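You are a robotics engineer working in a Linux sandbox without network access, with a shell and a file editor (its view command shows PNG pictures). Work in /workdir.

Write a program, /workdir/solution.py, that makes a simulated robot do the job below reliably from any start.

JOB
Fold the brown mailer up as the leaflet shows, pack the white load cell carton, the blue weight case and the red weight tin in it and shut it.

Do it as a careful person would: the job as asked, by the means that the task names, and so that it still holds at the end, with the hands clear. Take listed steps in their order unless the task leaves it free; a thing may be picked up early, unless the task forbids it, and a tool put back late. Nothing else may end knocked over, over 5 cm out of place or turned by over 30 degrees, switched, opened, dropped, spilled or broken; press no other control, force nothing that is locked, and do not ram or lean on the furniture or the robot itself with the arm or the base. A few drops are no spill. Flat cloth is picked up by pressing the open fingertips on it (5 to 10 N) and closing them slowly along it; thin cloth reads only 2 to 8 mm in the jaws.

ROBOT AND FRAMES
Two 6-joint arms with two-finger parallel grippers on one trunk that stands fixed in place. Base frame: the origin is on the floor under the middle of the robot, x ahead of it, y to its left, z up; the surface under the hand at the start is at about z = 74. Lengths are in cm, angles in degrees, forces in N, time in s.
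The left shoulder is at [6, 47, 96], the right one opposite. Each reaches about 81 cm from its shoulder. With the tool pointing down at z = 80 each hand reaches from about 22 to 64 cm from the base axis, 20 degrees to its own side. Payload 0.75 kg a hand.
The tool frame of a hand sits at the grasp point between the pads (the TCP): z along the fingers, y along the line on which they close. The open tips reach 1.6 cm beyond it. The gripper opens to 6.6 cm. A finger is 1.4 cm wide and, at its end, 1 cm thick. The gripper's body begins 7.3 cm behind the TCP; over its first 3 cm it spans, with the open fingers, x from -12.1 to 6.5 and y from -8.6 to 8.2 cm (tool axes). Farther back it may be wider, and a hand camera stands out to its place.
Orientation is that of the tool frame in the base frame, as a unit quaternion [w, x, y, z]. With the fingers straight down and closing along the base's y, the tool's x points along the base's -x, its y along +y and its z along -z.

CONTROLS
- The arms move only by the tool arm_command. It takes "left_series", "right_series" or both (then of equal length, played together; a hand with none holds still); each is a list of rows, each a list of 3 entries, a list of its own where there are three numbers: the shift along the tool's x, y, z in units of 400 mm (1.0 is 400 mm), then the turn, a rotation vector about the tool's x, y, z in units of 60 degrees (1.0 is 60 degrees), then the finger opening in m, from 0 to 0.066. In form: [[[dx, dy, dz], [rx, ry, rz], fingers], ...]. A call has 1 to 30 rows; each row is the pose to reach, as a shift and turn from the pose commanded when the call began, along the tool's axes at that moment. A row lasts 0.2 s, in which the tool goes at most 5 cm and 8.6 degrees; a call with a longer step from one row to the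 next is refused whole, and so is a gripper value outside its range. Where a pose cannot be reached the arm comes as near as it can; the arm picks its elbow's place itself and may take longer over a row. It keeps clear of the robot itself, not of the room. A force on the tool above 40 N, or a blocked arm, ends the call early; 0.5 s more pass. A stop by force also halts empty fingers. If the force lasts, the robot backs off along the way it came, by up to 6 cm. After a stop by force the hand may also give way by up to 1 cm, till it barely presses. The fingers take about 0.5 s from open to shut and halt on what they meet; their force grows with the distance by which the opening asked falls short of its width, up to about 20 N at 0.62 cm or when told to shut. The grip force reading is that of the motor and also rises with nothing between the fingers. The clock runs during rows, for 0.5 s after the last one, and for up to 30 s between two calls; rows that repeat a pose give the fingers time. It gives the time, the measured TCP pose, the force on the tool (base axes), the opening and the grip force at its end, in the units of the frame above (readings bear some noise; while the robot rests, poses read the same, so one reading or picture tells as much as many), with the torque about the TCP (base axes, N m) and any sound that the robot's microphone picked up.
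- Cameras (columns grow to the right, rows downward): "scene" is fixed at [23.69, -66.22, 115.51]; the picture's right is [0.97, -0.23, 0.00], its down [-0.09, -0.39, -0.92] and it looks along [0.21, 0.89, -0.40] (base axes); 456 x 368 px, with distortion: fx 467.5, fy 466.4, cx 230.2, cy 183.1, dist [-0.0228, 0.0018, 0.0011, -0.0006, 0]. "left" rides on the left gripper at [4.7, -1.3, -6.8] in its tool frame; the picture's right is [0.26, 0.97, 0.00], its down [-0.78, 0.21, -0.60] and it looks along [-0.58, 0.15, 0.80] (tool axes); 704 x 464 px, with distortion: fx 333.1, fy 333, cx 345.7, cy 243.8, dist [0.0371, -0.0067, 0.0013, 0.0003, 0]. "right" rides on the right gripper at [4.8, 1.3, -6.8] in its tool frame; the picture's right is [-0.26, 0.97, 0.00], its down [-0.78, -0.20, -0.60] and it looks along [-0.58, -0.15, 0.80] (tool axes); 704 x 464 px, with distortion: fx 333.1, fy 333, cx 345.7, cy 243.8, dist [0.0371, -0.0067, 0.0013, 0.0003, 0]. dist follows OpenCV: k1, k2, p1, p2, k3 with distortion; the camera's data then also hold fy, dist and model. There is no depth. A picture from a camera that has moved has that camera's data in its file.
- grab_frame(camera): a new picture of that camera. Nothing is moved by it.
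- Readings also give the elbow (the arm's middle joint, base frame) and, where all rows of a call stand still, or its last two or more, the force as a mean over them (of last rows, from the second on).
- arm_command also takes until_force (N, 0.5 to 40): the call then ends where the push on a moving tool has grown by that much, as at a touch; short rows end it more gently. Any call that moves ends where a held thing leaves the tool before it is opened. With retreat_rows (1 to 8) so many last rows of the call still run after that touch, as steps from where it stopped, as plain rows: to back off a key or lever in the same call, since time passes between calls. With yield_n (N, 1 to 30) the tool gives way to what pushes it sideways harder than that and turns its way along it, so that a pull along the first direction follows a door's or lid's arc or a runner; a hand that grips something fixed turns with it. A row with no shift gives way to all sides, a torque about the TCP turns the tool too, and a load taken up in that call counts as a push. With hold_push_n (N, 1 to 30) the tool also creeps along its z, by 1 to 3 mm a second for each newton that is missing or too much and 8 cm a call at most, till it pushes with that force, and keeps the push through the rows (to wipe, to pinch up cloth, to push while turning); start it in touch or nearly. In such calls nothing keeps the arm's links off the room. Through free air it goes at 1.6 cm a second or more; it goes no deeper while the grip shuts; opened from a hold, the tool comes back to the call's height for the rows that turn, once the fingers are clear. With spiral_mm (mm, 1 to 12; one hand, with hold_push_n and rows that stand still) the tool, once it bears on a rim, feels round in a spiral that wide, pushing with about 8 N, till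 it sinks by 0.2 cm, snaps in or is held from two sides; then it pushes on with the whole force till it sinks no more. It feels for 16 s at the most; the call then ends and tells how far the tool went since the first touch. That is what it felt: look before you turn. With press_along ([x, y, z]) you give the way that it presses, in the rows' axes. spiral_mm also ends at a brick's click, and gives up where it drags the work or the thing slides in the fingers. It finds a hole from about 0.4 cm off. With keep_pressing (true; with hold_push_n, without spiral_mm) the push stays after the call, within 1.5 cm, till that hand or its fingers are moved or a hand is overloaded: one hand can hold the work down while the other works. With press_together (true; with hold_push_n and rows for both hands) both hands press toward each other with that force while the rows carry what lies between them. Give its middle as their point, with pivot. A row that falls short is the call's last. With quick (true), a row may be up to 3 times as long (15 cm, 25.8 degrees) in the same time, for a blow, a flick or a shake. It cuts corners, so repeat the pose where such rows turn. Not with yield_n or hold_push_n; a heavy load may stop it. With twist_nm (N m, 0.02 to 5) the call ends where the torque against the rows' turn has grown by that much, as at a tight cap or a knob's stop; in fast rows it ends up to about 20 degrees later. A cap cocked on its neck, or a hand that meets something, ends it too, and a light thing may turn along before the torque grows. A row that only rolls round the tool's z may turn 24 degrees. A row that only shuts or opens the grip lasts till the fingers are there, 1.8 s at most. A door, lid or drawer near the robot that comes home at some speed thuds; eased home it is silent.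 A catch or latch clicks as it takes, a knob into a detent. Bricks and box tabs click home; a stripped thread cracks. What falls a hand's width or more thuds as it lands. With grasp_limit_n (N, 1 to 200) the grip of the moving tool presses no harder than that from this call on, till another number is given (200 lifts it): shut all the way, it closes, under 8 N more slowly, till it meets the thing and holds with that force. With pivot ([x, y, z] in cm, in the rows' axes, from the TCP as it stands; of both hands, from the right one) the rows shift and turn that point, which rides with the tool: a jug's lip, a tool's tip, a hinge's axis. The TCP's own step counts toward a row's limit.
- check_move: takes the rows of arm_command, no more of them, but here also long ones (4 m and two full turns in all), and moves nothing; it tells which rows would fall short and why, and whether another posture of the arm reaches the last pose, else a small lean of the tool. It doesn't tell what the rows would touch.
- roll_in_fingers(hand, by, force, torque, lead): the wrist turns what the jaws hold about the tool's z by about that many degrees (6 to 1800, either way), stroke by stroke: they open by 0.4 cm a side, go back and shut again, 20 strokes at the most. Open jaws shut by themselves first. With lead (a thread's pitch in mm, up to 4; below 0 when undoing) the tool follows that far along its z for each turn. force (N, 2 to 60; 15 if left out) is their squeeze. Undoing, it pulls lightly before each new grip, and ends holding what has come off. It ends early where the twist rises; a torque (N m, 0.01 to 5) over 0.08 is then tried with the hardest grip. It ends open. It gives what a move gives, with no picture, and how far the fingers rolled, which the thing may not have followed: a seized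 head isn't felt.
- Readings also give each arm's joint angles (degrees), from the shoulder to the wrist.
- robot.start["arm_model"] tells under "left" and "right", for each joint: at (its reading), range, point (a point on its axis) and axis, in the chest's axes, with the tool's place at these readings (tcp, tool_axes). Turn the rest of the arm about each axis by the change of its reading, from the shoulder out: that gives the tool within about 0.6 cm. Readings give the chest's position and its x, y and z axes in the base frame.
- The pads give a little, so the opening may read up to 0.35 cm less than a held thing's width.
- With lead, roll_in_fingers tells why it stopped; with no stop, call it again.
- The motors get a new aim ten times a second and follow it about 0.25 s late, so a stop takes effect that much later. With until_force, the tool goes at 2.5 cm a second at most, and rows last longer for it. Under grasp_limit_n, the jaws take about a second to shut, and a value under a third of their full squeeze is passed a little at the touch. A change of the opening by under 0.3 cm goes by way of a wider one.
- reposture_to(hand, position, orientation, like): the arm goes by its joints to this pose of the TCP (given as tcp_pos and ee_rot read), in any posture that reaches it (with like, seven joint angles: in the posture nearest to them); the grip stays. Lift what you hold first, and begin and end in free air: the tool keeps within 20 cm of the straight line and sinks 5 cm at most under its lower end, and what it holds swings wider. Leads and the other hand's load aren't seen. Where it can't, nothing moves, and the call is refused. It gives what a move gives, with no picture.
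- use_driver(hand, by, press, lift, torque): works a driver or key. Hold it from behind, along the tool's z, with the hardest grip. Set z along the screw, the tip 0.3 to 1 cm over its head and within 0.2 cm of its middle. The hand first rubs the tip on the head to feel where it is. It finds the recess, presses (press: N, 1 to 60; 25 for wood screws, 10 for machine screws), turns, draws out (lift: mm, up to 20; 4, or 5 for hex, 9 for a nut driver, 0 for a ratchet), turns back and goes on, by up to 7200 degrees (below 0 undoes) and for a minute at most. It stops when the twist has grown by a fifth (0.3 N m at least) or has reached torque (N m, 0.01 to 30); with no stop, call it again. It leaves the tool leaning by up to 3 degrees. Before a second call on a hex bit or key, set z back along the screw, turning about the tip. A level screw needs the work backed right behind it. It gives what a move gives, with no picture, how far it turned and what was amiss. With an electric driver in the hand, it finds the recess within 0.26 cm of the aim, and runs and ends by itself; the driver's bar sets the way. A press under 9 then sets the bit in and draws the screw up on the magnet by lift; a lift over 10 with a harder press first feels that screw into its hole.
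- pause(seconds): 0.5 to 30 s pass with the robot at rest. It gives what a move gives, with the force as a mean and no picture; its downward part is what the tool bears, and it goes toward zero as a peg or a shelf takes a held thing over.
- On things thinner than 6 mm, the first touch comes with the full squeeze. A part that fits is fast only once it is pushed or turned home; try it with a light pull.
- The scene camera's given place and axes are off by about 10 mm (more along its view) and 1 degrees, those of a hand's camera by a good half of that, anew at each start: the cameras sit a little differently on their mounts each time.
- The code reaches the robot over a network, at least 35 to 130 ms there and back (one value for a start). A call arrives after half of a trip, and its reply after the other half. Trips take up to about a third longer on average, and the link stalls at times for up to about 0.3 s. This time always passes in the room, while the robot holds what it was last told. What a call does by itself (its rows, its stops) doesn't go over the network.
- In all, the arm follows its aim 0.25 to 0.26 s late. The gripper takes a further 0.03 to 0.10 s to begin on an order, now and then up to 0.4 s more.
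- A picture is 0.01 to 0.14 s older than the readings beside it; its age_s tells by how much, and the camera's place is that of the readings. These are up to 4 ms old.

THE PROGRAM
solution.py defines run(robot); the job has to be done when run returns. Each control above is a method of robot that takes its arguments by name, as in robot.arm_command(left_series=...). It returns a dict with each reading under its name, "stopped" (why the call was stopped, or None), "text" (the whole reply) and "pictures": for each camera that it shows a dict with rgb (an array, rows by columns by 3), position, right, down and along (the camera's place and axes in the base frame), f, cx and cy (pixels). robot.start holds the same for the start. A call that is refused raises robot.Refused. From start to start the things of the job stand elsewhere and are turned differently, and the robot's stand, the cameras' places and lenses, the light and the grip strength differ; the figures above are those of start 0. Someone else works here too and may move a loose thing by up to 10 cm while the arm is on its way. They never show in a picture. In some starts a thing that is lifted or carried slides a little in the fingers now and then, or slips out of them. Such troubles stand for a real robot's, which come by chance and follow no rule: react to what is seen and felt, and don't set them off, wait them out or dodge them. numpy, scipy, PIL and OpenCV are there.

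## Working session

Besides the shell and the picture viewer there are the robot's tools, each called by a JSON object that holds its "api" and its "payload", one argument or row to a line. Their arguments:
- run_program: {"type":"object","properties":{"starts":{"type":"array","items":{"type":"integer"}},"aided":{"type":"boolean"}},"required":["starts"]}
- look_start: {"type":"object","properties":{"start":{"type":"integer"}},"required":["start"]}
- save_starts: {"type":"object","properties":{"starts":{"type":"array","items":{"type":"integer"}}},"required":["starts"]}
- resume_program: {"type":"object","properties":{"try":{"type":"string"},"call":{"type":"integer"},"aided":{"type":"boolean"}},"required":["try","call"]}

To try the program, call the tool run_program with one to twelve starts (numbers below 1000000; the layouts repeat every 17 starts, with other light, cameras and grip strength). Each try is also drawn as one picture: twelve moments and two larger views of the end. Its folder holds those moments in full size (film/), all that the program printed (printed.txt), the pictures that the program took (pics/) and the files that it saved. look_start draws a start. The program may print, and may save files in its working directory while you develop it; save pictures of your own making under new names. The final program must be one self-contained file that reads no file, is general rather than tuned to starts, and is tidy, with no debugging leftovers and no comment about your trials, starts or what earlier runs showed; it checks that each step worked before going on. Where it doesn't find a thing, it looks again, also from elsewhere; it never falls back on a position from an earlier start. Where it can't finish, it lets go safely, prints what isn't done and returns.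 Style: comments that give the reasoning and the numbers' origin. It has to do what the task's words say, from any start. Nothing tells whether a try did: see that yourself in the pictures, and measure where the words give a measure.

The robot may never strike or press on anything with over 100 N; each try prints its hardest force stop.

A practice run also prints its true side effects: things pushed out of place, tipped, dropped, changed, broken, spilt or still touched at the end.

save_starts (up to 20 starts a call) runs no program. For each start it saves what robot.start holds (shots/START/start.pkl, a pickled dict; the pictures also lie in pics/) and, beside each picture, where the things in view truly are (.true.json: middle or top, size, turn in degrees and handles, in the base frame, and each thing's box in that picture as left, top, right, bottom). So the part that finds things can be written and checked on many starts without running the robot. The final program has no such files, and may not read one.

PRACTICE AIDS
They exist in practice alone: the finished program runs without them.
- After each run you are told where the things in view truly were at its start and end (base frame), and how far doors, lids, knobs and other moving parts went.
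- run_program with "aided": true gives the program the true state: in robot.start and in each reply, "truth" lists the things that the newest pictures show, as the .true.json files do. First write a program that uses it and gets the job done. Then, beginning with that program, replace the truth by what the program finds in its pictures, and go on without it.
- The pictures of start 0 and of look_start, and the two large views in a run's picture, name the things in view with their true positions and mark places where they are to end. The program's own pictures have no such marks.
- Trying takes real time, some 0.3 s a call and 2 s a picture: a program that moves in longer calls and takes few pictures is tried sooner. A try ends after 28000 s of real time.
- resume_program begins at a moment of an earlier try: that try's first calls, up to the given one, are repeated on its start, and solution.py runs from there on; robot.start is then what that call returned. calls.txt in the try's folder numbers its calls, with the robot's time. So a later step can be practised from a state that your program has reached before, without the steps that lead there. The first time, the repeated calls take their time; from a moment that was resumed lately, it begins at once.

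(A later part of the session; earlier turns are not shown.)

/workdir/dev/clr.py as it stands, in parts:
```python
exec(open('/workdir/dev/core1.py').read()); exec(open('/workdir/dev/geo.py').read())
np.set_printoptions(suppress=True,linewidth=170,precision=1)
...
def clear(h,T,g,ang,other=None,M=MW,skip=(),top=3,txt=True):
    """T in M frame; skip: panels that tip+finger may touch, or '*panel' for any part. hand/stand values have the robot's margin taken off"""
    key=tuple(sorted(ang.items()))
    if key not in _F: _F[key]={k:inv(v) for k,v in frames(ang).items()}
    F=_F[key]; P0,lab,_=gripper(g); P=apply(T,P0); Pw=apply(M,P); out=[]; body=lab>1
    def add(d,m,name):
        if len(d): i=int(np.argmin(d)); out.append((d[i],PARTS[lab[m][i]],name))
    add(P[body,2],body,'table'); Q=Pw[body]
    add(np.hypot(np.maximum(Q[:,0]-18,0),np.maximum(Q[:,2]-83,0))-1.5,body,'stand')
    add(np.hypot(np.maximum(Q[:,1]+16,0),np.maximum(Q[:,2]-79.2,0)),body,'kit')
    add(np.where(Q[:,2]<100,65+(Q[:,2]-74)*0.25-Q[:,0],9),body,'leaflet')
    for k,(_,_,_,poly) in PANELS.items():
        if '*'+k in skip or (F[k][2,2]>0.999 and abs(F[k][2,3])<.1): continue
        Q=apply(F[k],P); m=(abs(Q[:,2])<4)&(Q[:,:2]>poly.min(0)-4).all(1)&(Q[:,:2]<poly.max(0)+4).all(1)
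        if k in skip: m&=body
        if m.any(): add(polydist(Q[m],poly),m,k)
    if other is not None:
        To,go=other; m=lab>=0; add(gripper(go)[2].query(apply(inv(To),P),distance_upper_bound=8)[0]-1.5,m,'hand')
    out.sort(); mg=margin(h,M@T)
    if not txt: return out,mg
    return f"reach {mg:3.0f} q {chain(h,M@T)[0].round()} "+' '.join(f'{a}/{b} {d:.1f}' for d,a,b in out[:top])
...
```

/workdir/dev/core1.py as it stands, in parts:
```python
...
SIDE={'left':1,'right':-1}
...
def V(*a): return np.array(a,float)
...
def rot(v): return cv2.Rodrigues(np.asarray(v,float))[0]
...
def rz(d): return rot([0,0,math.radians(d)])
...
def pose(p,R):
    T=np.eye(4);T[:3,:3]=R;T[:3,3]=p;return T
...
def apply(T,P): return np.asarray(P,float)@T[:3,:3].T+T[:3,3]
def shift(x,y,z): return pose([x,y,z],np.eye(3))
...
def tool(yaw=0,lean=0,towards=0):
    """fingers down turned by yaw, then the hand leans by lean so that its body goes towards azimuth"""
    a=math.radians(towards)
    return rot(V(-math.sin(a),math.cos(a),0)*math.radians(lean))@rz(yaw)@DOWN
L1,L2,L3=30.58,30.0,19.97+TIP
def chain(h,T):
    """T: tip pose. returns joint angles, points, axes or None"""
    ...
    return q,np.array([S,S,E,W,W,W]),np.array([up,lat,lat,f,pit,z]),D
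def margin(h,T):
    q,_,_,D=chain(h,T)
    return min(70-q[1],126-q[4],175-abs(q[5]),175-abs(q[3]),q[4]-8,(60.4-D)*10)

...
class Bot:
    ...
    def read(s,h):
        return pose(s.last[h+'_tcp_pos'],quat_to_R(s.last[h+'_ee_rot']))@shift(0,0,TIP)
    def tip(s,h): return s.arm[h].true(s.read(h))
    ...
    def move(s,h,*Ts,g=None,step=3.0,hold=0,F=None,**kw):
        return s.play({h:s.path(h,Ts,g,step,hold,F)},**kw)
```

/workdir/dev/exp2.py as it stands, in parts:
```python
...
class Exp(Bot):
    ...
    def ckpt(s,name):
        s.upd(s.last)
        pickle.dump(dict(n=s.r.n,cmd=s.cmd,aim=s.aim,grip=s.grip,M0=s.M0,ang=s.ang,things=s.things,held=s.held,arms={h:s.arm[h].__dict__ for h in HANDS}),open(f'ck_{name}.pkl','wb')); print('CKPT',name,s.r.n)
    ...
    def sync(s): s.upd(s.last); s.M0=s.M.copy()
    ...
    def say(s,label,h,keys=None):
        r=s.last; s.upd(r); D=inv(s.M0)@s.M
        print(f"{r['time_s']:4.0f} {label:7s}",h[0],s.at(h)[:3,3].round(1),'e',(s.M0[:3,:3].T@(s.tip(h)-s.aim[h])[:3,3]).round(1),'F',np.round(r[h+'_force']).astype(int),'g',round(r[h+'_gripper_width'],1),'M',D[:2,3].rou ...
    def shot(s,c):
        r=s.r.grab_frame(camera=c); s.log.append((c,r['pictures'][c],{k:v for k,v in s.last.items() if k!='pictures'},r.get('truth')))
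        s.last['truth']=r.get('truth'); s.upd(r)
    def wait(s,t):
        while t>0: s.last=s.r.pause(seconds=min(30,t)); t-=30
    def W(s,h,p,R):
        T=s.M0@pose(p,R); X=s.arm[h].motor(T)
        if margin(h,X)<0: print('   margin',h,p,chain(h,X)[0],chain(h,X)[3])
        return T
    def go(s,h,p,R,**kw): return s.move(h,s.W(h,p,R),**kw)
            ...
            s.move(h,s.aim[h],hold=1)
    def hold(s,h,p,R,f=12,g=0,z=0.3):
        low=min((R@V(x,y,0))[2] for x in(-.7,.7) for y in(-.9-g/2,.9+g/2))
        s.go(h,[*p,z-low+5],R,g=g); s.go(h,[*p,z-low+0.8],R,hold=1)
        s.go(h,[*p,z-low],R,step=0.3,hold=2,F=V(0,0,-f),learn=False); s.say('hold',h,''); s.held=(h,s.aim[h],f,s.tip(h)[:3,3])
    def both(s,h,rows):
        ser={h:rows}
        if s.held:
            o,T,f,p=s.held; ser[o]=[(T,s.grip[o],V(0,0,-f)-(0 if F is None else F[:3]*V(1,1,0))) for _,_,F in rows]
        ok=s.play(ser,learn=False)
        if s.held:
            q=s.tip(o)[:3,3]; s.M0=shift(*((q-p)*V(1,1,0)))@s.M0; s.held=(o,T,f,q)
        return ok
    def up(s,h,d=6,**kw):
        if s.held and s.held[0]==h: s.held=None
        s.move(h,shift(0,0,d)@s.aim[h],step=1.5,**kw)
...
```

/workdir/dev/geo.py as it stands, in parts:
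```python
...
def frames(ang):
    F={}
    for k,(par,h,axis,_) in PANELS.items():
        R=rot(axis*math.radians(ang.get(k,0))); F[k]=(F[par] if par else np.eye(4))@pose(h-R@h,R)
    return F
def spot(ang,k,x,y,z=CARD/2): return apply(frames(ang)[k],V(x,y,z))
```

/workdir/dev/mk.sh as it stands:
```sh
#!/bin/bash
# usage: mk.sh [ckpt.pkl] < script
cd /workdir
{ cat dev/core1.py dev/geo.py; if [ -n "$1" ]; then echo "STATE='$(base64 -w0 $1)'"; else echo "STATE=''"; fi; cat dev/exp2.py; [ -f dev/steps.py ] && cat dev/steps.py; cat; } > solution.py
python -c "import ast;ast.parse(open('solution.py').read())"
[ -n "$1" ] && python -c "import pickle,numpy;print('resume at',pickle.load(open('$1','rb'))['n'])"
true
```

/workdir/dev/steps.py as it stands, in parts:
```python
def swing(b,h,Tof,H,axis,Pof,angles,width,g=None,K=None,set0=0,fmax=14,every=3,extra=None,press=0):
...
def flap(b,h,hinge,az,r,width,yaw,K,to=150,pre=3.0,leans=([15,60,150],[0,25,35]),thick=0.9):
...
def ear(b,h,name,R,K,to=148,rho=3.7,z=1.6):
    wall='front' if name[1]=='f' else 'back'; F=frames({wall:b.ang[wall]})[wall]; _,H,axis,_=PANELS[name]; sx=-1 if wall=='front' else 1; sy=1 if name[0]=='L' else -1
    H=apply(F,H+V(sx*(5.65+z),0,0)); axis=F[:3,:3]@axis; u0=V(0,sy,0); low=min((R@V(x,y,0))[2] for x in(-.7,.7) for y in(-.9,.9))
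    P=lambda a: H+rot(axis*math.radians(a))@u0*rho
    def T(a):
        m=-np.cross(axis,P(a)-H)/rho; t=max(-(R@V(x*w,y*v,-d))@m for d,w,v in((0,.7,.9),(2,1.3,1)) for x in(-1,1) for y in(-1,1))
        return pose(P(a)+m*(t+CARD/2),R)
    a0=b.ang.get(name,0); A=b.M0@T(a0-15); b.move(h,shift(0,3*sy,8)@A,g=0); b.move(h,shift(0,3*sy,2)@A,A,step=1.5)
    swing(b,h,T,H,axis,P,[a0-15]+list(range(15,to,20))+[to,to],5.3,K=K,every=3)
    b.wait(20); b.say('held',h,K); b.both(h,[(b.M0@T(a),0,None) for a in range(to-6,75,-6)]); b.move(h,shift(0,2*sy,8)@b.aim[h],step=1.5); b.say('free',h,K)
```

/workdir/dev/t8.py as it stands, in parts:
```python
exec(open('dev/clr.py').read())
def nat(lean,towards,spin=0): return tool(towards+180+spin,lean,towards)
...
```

```bash
cd /workdir; python - <<E
s=open('dev/clr.py').read()
s=s.replace("add(np.hypot(np.maximum(Q[:,1]+16,0),np.maximum(Q[:,2]-79.2,0)),body,'kit')","add(np.minimum(*[np.linalg.norm(np.maximum(Q-V(*c),0),axis=1) for c in((31.5,-16,79.2),(36.5,-20,79.2))]),body,'kit')")
open('dev/clr.py','w').write(s)
s=open('dev/core1.py').read()
s=s.replace("def margin(h,T):",'''def forward(h,q):
    az,el=math.radians(q[0]),math.radians(78.7-q[1]); fe=el+math.radians(11.3-q[2]); out=V(math.cos(az),math.sin(az),0); up=V(0,0,1)
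    f=out*math.cos(fe)+up*math.sin(fe); W=V(6,47*SIDE[h],96)+L1*(out*math.cos(el)+up*math.sin(el))+L2*f
    pit=rot(f*math.radians(q[3]))@np.cross(up,out); z=rot(pit*math.radians(q[4]))@f; y=rot(z*math.radians(q[5]))@pit
    return pose(W+L3*z,np.c_[np.cross(y,z),y,z])
def wrist_way(h,A,B,n=None):
    "poses from A to B: straight for the tip, by the joints for the turn"
    qa,qb=chain(h,A)[0],chain(h,B)[0]; n=n or int(max(abs(qb-qa))/12)+1
    return [pose(A[:3,3]+(B[:3,3]-A[:3,3])*s,forward(h,qa+(qb-qa)*s)[:3,:3]) for s in np.linspace(0,1,n+1)[1:-1]]+[B]
def margin(h,T):''')
open('dev/core1.py','w').write(s)
s=open('dev/exp2.py').read()
s=s.replace("    def both(s,h,rows):",'''    def fly(s,h,B,via=None,z=90,g=None):
        "rise, turn by the joints (over via, in M), come down to B"
        A=s.aim[h]; A=shift(0,0,max(0,z-A[2,3]))@A; B1=shift(0,0,max(0,z-B[2,3]))@B; W=wrist_way(h,A,B1,12)
        if via is not None:
            m=apply(s.M0,V(*via,0))[:2]-(A[:2,3]+B1[:2,3])/2; W=[shift(*(m*math.sin(math.pi*(i+1)/12)),0)@T for i,T in enumerate(W)]
        s.move(h,A,*W,B,g=g)
    def both(s,h,rows):''')
s=s.replace("s.go(h,[*p,z-low+5],R,g=g); ","s.fly(h,s.W(h,[*p,z-low+5],R),g=g,z=84,via=via); ").replace("def hold(s,h,p,R,f=12,g=0,z=0.3):","def hold(s,h,p,R,f=12,g=0,z=0.3,via=None):")
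open('dev/exp2.py','w').write(s)
s=open('dev/steps.py').read()
s=s.replace("b.move(h,shift(0,3*sy,8)@A,g=0); b.move(h,shift(0,3*sy,2)@A,A,step=1.5)","b.fly(h,shift(0,5*sy,3)@A,g=0,z=84,via=(0,22*sy)); b.move(h,A,step=1.5)")
s+='''
GW=pose([18,9.6,.15],rz(-10)@tool(0,90,90))
def back_wall(b):
    h='left'; K='lid back'
    A=np.array([(0,0,48),(20,0,35),(40,0,20),(60,0,10),(100,-5,0),(115,-17,0),(130,-40,0),(155,-88,0)])
    ang=lambda a:dict(back=a,lid=np.interp(a,A[:,0],A[:,1]),Lwing=np.interp(a,A[:,0],A[:,2]))
    Tof=lambda a: frames(ang(a))['Lwing']@GW; Pof=lambda a: spot(ang(a),'back',11.42,5)
    swing(b,h,Tof,V(5.65,0,.15),V(0,-1,0),Pof,list(range(0,151,10))+[155,155],17,K=K,every=4)
    b.wait(20); b.say('held',h,K); L=frames(dict(back=86,lid=-48,Lwing=8))['Lwing']@GW
    b.move(h,*[b.M0@frames(dict(back=155-69*s,lid=-88+40*s,Lwing=8*s))['Lwing']@GW for s in(.25,.5,.75,1)],step=0.7); b.up('right',5)
    b.move(h,pose([42.3,8,74],np.eye(3))@L,step=0.7,hold=1)
    b.move(h,b.aim[h],g=3,hold=3); b.move(h,b.aim[h]@shift(0,0,-6),step=1); b.shot('scene'); b.sync(); print(b.M0[:2,3]); b.say('free',h,K)
def front_wall(b):
    h='left'; K='front'
    b.hold('right',(2,-10),tool(68,33,-78),f=16); b.sync()
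    b.fly(h,b.W(h,(-13,-3,8),tool(-90)),via=(-8,18),z=86,g=0)
    geo=flap(b,h,(-5.65,-6),180,5.7,17,-90,K,to=148)
    b.wait(20); b.say('held',h,K)
    b.both(h,[(b.M0@geo(a)[0],0,None) for a in range(140,70,-5)]); b.move(h,shift(-1,0,6)@b.aim[h]); b.shot('scene'); b.sync(); b.say('free',h,K)
def ears(b,n):
    h,o=('left','right') if n=='L' else ('right','left'); s=SIDE[h]
    b.up(h,5); b.fly(h,b.W(h,(-6,s*20,12),tool(-170*s,30,90*s)),z=86)
    b.up(o,6); b.hold(o,(-.8,-4.5) if s>0 else (-.5,3),tool(170,18,-95) if s>0 else tool(-150,22,92),f=16); b.sync()
    ear(b,h,n+'fear',tool(-185,30,80) if s>0 else tool(170,30,-78),n+'fear front'); b.sync()
    ear(b,h,n+'bear',tool(-170,38,115) if s>0 else tool(140,33,-115),n+'bear back'); b.sync()
'''
open('dev/steps.py','w').write(s)
E
dev/mk.sh runs/022_start4/ck_pinch.pkl <<E
def run(robot):
    b=Exp(robot); b.held=('right',b.aim['right'],16,b.tip('right')[:3,3])
    back_wall(b); b.ckpt('back'); front_wall(b); b.ckpt('front'); ears(b,'L'); b.shot('scene'); b.ckpt('earsL')
E
```

```text
resume at 44
```

{"api": "resume_program", "payload": {
  "try": "runs/022_start4",
  "call": 44,
  "aided": true
}}

```text
start 4: the program ran to its end; ended at 300 s after 89 calls; force stops 0; side effects: order box is still touched; picture: runs/029_start4/film.png
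truly, at the start (base frame, cm): brown mailer middle [34.8, 8.3, 74.1], turned -77.0 degrees; white load cell carton middle [52.6, -9.3, 74.8], turned 161.0 degrees; brown mailer inside top [35.2, 8.4, 74.3], turned -77.0 degrees; blue weight case middle [61.7, -8.8, 74.8], turned 97.0 degrees; red weight tin middle [54.4, -17.0, 74.8], turned -71.0 degrees; brown mailer left back ear middle [40.5, 20.9, 74.1], turned to 0.0 degrees (shut 90.0, open 0.0); brown mailer left outer wall middle [32.1, 19.8, 74.1], turned to -0.0 degrees (shut 90.0, open 0.0); brown mailer left wall top middle [31.4, 22.9, 74.1], turned to 0.0 degrees (shut 90.0, open 0.0); brown mailer back wall middle [43.1, 10.3, 74.1], turned to -0.0 degrees (shut 90.0, open 0.0); brown mailer left inner wall middle [30.6, 26.0, 74.1], turned to 0.0 degrees (shut 90.0, open 0.0); brown mailer left lid wing middle [49.1, 21.8, 74.1], turned to 0.0 degrees (shut 90.0, open 0.0); blue spacer middle [36.5, -29.0, 74.6], turned -86.0 degrees; brown mailer left front ear middle [24.1, 17.1, 74.1], turned to -0.0 degrees (shut 90.0, open 0.0); thumb nut middle [44.0, -29.0, 74.7], turned 0.0 degrees; brown mailer lid middle [51.3, 12.2, 74.1], turned to -0.0 degrees (shut 90.0, open 0.0); brown mailer right inner wall middle [38.9, -9.4, 74.1], turned to 0.0 degrees (shut 90.0, open 0.0)
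truly, at the end (base frame, cm): brown mailer middle [42.2, 7.8, 74.1], turned -90.0 degrees; white load cell carton middle [52.6, -9.3, 74.8], turned 161.0 degrees; brown mailer inside top [42.6, 7.8, 74.3], turned -90.0 degrees; blue weight case middle [61.7, -8.8, 74.8], turned 97.0 degrees; red weight tin middle [54.4, -17.0, 74.8], turned -71.0 degrees; brown mailer right outer wall middle [42.3, -3.9, 74.2], turned to 0.1 degrees (shut 90.0, open 0.0); brown mailer front wall middle [36.0, 7.8, 77.0], turned to 78.7 degrees (shut 90.0, open 0.0); brown mailer right front ear middle [36.0, -3.2, 76.8], turned to -2.3 degrees (shut 90.0, open 0.0); brown mailer back wall middle [48.3, 7.9, 77.0], turned to 80.3 degrees (shut 90.0, open 0.0); brown mailer left back ear middle [45.8, 16.6, 77.3], turned to 85.6 degrees (shut 90.0, open 0.0); brown mailer right wall top middle [42.3, -7.1, 74.2], turned to 0.6 degrees (shut 90.0, open 0.0); brown mailer right back ear middle [49.5, -2.8, 76.7], turned to -27.3 degrees (shut 90.0, open 0.0); brown mailer left front ear middle [38.3, 17.0, 77.3], turned to 74.8 degrees (shut 90.0, open 0.0); brown mailer left lid wing middle [53.3, 17.7, 83.1], turned to 7.9 degrees (shut 90.0, open 0.0); brown mailer left outer wall middle [42.1, 19.6, 74.2], turned to 0.1 degrees (shut 90.0, open 0.0); brown mailer left wall top middle [42.1, 22.8, 74.2], turned to -0.0 degrees (shut 90.0, open 0.0)
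truly, parts that move: brown mailer left back ear turns from 90 (shut) to 0 (open) degrees: 0 at the start, -51.9 to 143.4 on the way, 85.6 at the end; brown mailer left outer wall turns from 90 (shut) to 0 (open) degrees: -0 at the start, -0 to 0.4 on the way, 0.1 at the end; brown mailer left wall top turns from 90 (shut) to 0 (open) degrees: 0 at the start, 0 to 0 on the way, -0 at the end; brown mailer back wall turns from 90 (shut) to 0 (open) degrees: -0 at the start, -0 to 152.8 on the way, 80.3 at the end; brown mailer left inner wall turns from 90 (shut) to 0 (open) degrees: 0 at the start, 0 to 0 on the way, -0 at the end; brown mailer left lid wing turns from 90 (shut) to 0 (open) degrees: 0 at the start, -6.1 to 47.9 on the way, 7.9 at the end; brown mailer left front ear turns from 90 (shut) to 0 (open) degrees: -0 at the start, -15.3 to 152 on the way, 74.8 at the end; brown mailer lid turns from 90 (shut) to 0 (open) degrees: -0 at the start, -52.6 to 7.4 on the way, -48.3 at the end
.1 -0.8 -0.3] F [-4 -2 28] g 0.0 M [0. 0.] 0 0 
   catch z0 0.02 z 0.04 [-0.7   0.29]
 139 caught  l [-11.9  -5.7   0.1] e [ 0.2  0.3 -0.1] F [-6  0 -1] g 0.0 M [0. 0.] 0 1 front=1
 141 20 f1.5 lag0.6 l [-11.8  -5.7   1.2] e [ 0.2  0.3 -0.7] F [-3 -9 -6] g 0.0 M [0. 0.] 0 1 front=12
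 144 40 f3.4 lag-0.6 l [-10.5  -5.8   3.6] e [0.5 0.2 0.4] F [-8 -3  1] g 0.0 M [0.  0.1] 0 2 front=41
 146 60 f1.5 lag-0.3 l [-8.9 -6.   4.3] e [0.2 0.  0.3] F [-3 -5  0] g 0.0 M [0.  0.1] -1 1 front=60
 149 80 f2.4 lag-0.4 l [-7.1 -6.1  4.6] e [ 0.3 -0.1  0.5] F [-6  5  3] g 0.0 M [0.  0.1] -1 0 front=81
 151 100 f2.0 lag-0.2 l [-5.5 -6.1  4.5] e [ 0.3 -0.1  0.5] F [-6  4  4] g 0.0 M [0.  0.1] -1 0 front=99
 154 120 f2.3 lag-0.1 l [-4.  -6.1  4. ] e [ 0.4 -0.1  0.5] F [-4  2  6] g 0.0 M [0.  0.1] -1 0 front=119
 156 140 f3.0 lag0.1 l [-2.8 -6.2  3.1] e [ 0.4 -0.2  0.5] F [-4  5  8] g 0.0 M [0.  0.1] -1 0 front=137
 158 148 f4.4 lag0.4 l [-2.5 -6.2  2.8] e [ 0.3 -0.2  0.7] F [-5  4 11] g 0.0 M [0.  0.1] -1 0 front=141
 179 held    l [-2.4 -6.1  2.6] e [ 0.3 -0.2  0.5] F [-3  0 10] g 0.0 M [0.1 0.1] -1 0 front=144
 184 free    l [-8.9 -6.  10. ] e [-0.1  0.2 -0.2] F [ 1  0 -3] g 0.0 M [0. 0.] 0 0 front=86
CKPT front 97
   margin left (-6, 20, 12) [ -16.51    4.74  128.84  -40.02   43.81 -176.69] 31.412353899837278
 207 hold    r [-1.  -5.   0.4] e [-0.2 -0.5 -0.2] F [-6 -6 23] g 0.0 M [-0.1 -0.1] 0 0 
 218 55 f1.1 lag-0.0 l [-3.5 11.6  1.9] e [-0.  -0.1 -0. ] F [-6  2  2] g 0.0 M [-0. -0.] 0 0 Lfear=44 front=88
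 223 115 f1.2 lag-0.3 l [-2.3  7.8  2. ] e [-0.3 -0.1 -0. ] F [-5  5  2] g 0.0 M [0. 0.] 0 0 Lfear=117 front=88
 228 148 f0.9 lag-0.2 l [-3.   5.9  1.9] e [-0.2 -0.  -0.1] F [0 1 1] g 0.0 M [0. 0.] 0 0 Lfear=151 front=84
 248 held    l [-3.   5.9  1.9] e [-0.2 -0.1 -0.1] F [-1  1  1] g 0.0 M [0. 0.] 0 0 Lfear=152 front=84
 253 free    l [-2.9 12.6  9.9] e [-0.3  0.2 -0.1] F [ 1 -1 -4] g 0.0 M [-0.1 -0.1] 0 0 Lfear=91 front=81
 265 55 f-0.1 lag-0.2 l [ 3.7 11.3  2.1] e [ 0.1 -0.3  0.1] F [ 7 -2 -7] g 0.0 M [-0. -0.] 0 0 Lbear=53 back=89
 270 115 f-0.5 lag-0.1 l [2.1 7.7 2.2] e [-0.  -0.1 -0. ] F [-4  5  3] g 0.0 M [-0. -0.] 0 0 Lbear=109 back=89
 274 148 f-0.3 lag-0.0 l [2.8 5.5 2. ] e [-0.2 -0.4 -0.1] F [-4  3  2] g 0.0 M [-0. -0.] 0 0 Lbear=142 back=88
 295 held    l [2.9 5.4 1.9] e [-0.1 -0.5 -0.2] F [-1  2  1] g 0.0 M [ 0.1 -0. ] 0 0 Lbear=143 back=88
 300 free    l [ 2.1 11.9 10.2] e [-0.5 -0.6  0. ] F [ 5 -3 -4] g 0.0 M [ 0. -0.] 0 0 Lbear=86 back=80
CKPT earsL 133
```

```bash
cd /workdir; ls dev runs; cat dev/mk.sh
```

```text
dev:
base.py
carve.py
clr.py
core0.py
core1.py
exp1.py
exp2.py
exp_common.py
fing.py
fing2.py
fit4.pkl
flat0.py
geo.py
lay.py
mk.sh
mont.py
rect.py
steps.py
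t1.py
t2.py
t3.py
t4.py
t5.py
t6.py
t7.py
t8.py
tmp.pkl
top.py

runs:
002_start0
003_start4
004_start4
005_start4
006_start4
007_start4
008_start4
009_start4
010_start4
011_start4
012_start4
013_start4
014_start4
015_start4
016_start4
017_start4
019_start4
020_start4
021_start4
022_start4
023_start4
024_start4
025_start4
026_start4
027_start4
028_start4
029_start4
#!/bin/bash
# usage: mk.sh [ckpt.pkl] < script
cd /workdir
{ cat dev/core1.py dev/geo.py; if [ -n "$1" ]; then echo "STATE='$(base64 -w0 $1)'"; else echo "STATE=''"; fi; cat dev/exp2.py; [ -f dev/steps.py ] && cat dev/steps.py; cat; } > solution.py
python -c "import ast;ast.parse(open('solution.py').read())"
[ -n "$1" ] && python -c "import pickle,numpy;print('resume at',pickle.load(open('$1','rb'))['n'])"
true
```

```bash
cd /workdir/dev; cat core1.py geo.py
```

```text
import math
import numpy as np, cv2
from scipy.spatial.transform import Rotation as Rot
HANDS=('left','right')
SIDE={'left':1,'right':-1}
TIP=1.6
DOWN = np.diag([-1.,1,-1])
def V(*a): return np.array(a,float)
def unit(v): v=np.asarray(v,float); return v/np.linalg.norm(v)
def rot(v): return cv2.Rodrigues(np.asarray(v,float))[0]
def rotvec(R): return Rot.from_matrix(R).as_rotvec()
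def rx(d): return rot([math.radians(d),0,0])
def ry(d): return rot([0,math.radians(d),0])
def rz(d): return rot([0,0,math.radians(d)])
def quat_to_R(q): return Rot.from_quat([q[1], q[2], q[3], q[0]]).as_matrix()
def pose(p,R):
    T=np.eye(4);T[:3,:3]=R;T[:3,3]=p;return T
def inv(T): return pose(-T[:3,:3].T@T[:3,3],T[:3,:3].T)
def apply(T,P): return np.asarray(P,float)@T[:3,:3].T+T[:3,3]
def shift(x,y,z): return pose([x,y,z],np.eye(3))
def blend(A,B,s): return pose(A[:3,3]+(B[:3,3]-A[:3,3])*s,A[:3,:3]@rot(rotvec(A[:3,:3].T@B[:3,:3])*s))
def gap(A,B): return np.linalg.norm(A[:3,3]-B[:3,3]),math.degrees(np.linalg.norm(rotvec(A[:3,:3].T@B[:3,:3])))
def tool(yaw=0,lean=0,towards=0):
    """fingers down turned by yaw, then the hand leans by lean so that its body goes towards azimuth"""
    a=math.radians(towards)
    return rot(V(-math.sin(a),math.cos(a),0)*math.radians(lean))@rz(yaw)@DOWN
L1,L2,L3=30.58,30.0,19.97+TIP
def chain(h,T):
    """T: tip pose. returns joint angles, points, axes or None"""
    S=V(6,47*SIDE[h],96); z=T[:3,2]; W=T[:3,3]-L3*z; d=W-S
    r=math.hypot(d[0],d[1]); D=np.linalg.norm(d)
    out=V(d[0],d[1],0)/r; up=V(0,0,1); lat=np.cross(up,out)
    c=min(1,(L1*L1+D*D-L2*L2)/(2*L1*D))
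    el=math.atan2(d[2],r)+math.acos(c)
    E=S+L1*(out*math.cos(el)+up*math.sin(el)); f=unit(W-E)
    pit=np.cross(f,z); bend=math.degrees(math.atan2(np.linalg.norm(pit),f@z)); pit=unit(pit)
    roll=math.degrees(math.atan2(np.cross(lat,pit)@f,lat@pit))
    y=T[:3,1]
    spin=math.degrees(math.atan2(np.cross(pit,y)@z,pit@y))
    q=V(math.degrees(math.atan2(d[1],d[0])),78.7-math.degrees(el),11.3+math.degrees(el-math.asin(f[2])),roll,bend,spin)
    return q,np.array([S,S,E,W,W,W]),np.array([up,lat,lat,f,pit,z]),D
def forward(h,q):
    az,el=math.radians(q[0]),math.radians(78.7-q[1]); fe=el+math.radians(11.3-q[2]); out=V(math.cos(az),math.sin(az),0); up=V(0,0,1)
    f=out*math.cos(fe)+up*math.sin(fe); W=V(6,47*SIDE[h],96)+L1*(out*math.cos(el)+up*math.sin(el))+L2*f
    pit=rot(f*math.radians(q[3]))@np.cross(up,out); z=rot(pit*math.radians(q[4]))@f; y=rot(z*math.radians(q[5]))@pit
    return pose(W+L3*z,np.c_[np.cross(y,z),y,z])
def wrist_way(h,A,B,n=None):
    "poses from A to B: straight for the tip, by the joints for the turn"
    qa,qb=chain(h,A)[0],chain(h,B)[0]; n=n or int(max(abs(qb-qa))/12)+1
    return [pose(A[:3,3]+(B[:3,3]-A[:3,3])*s,forward(h,qa+(qb-qa)*s)[:3,:3]) for s in np.linspace(0,1,n+1)[1:-1]]+[B]
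def margin(h,T):
    q,_,_,D=chain(h,T)
    return min(70-q[1],126-q[4],175-abs(q[5]),175-abs(q[3]),q[4]-8,(60.4-D)*10)

def twist(x): return pose(x[3:],rot(x[:3]))
def bend(h,T,dq):
    q,P,A,_=chain(h,T); D=np.eye(4)
    for j in range(6):
        R=rot(A[j]*math.radians(dq[j])); D=D@pose(P[j]-R@P[j],R)
    return D@T
def jac(h,T):
    q,P,A,_=chain(h,T); return np.r_[np.cross(A,T[:3,3]-P).T,A.T]
def joint_diff(h,A,B):
    J=jac(h,A); W=np.diag([1,1,1,20,20,20.]); J=W@J
    e=W@np.r_[B[:3,3]-A[:3,3],rotvec(B[:3,:3]@A[:3,:3].T)]
    return np.degrees(np.linalg.solve(J.T@J+np.eye(6)*0.3,J.T@e))
STIFF=V(43,265,227,10,37,10)
class Arm:
    def __init__(s,h):
        s.h=h; s.off=np.zeros(6); s.base=np.eye(4); s.way=np.zeros(6)
        s.play=V(0.08,0.8,0.3,0.18,0.2,0.18); s.bias=V(0,0.6,-0.2,0,0.2,0)
    def true(s,T): return s.base@bend(s.h,T,s.off)
    def motor(s,T): return bend(s.h,inv(s.base)@T,-s.off)
    def lag(s): return s.bias-s.play*s.way
class Bot:
    def __init__(s, robot):
        s.r=robot; s.last=robot.start; s.arm={h:Arm(h) for h in HANDS}
        s.cmd={h:s.read(h) for h in HANDS}
        s.grip={h:min(6.6,s.last[h+'_gripper_width']) for h in HANDS}
        s.aim={h:s.read(h) for h in HANDS}
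    def read(s,h):
        return pose(s.last[h+'_tcp_pos'],quat_to_R(s.last[h+'_ee_rot']))@shift(0,0,TIP)
    def tip(s,h): return s.arm[h].true(s.read(h))
    def play(s,series,learn=True,**kw):
        n=max(len(v) for v in series.values())
        for i in range(0,n,30):
            args={};cmds={}
            for h,v in series.items():
                a=s.arm[h]; B=inv(s.cmd[h]@shift(0,0,-TIP)); rows=[]; cmds[h]=[s.cmd[h]]
                for k in range(i,min(n,i+30)):
                    T,g,F=v[min(k,len(v)-1)]
                    a.way=np.clip(a.way+joint_diff(h,s.aim[h],T)/0.1,-1,1); s.aim[h]=T
                    X=a.motor(T); dq=-a.lag()
                    if F is not None: dq=dq+np.degrees((jac(h,X)[:len(F)].T@F)/100/STIFF)
                    X=bend(h,X,dq)
                    d,t=gap(cmds[h][-1]@shift(0,0,-TIP),X@shift(0,0,-TIP)); X=blend(cmds[h][-1],X,min(1,4.8/max(d,1e-6),8.4/max(t,1e-6)))
                    cmds[h].append(X); D=B@X@shift(0,0,-TIP); s.grip[h]=g
                    rows.append([(D[:3,3]/40).tolist(),(np.degrees(rotvec(D[:3,:3]))/60).tolist(),float(np.clip(g/100,0,0.066))])
                args[h+'_series']=rows
            s.last=s.r.arm_command(**args,**kw)
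            for h in series: s.cmd[h]=cmds[h][-1]
            extra=[l for l in s.last['text'].split('\n') if not l.startswith(('left_','right_','chest','time','left joints','right joints','stops so far')) and "as much as was asked" not in l]
            if extra: print('   !!',[e[:170] for e in extra])
            if s.last['stopped'] or any('out of reach' in l for l in extra):
                for h in series: s.cmd[h]=s.read(h); s.aim[h]=s.tip(h)
                return False
        if learn:
            for h in series:
                a=s.arm[h]; e=joint_diff(h,s.cmd[h],s.read(h))
                a.bias+=0.6*(e-a.lag())
        return True
    def path(s,h,Ts,g=None,step=3.0,hold=0,F=None):
        g=s.grip[h] if g is None else g; A=s.aim[h]; rows=[]
        for B in Ts:
            d,a=gap(A,B); n=max(1,int(math.ceil(max(d/step,a/min(6.5,step*5)))))
            rows+=[(blend(A,B,k/n),g,F) for k in range(1,n+1)]; A=B
        return rows+[rows[-1]]*hold
    def move(s,h,*Ts,g=None,step=3.0,hold=0,F=None,**kw):
        return s.play({h:s.path(h,Ts,g,step,hold,F)},**kw)
CARD=0.3
def _both(half): return half+[(x,-y) for x,y in half[::-1]]
def _panels():
    ear=[(5.9,8.5),(5.9,13.2),(6.3,13.65),(9.6,13.65),(11.0,11.05),(11.15,8.5)]
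    P={'base':(None,(0,0),(1,0),_both([(-5.65,8.82),(5.65,8.82)])),
       'front':('base',(-5.65,0),(-1,0),_both([(-5.65,8.5),(-11.35,8.5),(-11.35,1.05),(-10.6,0.75)])),
       'back':('base',(5.65,0),(1,0),_both([(5.65,8.5),(11.42,8.5)])),
       'lid':('back',(11.42,0),(1,0),_both([(11.42,7.7),(22.35,7.7)])),
       'tuck':('lid',(22.35,0),(1,0),_both([(22.35,7.25),(25.3,7.25),(26.2,7.07),(26.93,6.58),(27.42,5.85),(27.6,4.95)]))}
    for n,s in (('L',1),('R',-1)):
        side={'fear':('front',8.5,[(-x,y) for x,y in ear]),'bear':('back',8.5,ear),
              'outer':('base',8.82,[(-5.78,8.82),(-5.78,14.65),(5.78,14.65),(5.78,8.82)]),
              'top':(n+'outer',14.65,[(-5.35,14.65),(-5.35,15.3),(5.35,15.3),(5.35,14.65)]),
              'inner':(n+'top',15.3,[(-5.35,15.3),(-5.05,20.78),(5.05,20.78),(5.35,15.3)]),
              'wing':('lid',7.7,[(11.7,7.7),(11.75,8.35),(12.1,9.1),(12.7,10.05),(14.2,11.3),(16.25,12.55),(20,12.55),(21.75,7.7)])}
        for k,(par,y,poly) in side.items(): P[n+k]=(par,(0,s*y),(0,s),[(a,s*b) for a,b in poly])
    return {k:(par,V(*h,CARD/2),np.cross(V(*n,0),V(0,0,1)),np.array(poly,float)) for k,(par,h,n,poly) in P.items()}
PANELS=_panels()
def frames(ang):
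    F={}
    for k,(par,h,axis,_) in PANELS.items():
        R=rot(axis*math.radians(ang.get(k,0))); F[k]=(F[par] if par else np.eye(4))@pose(h-R@h,R)
    return F
def spot(ang,k,x,y,z=CARD/2): return apply(frames(ang)[k],V(x,y,z))
```

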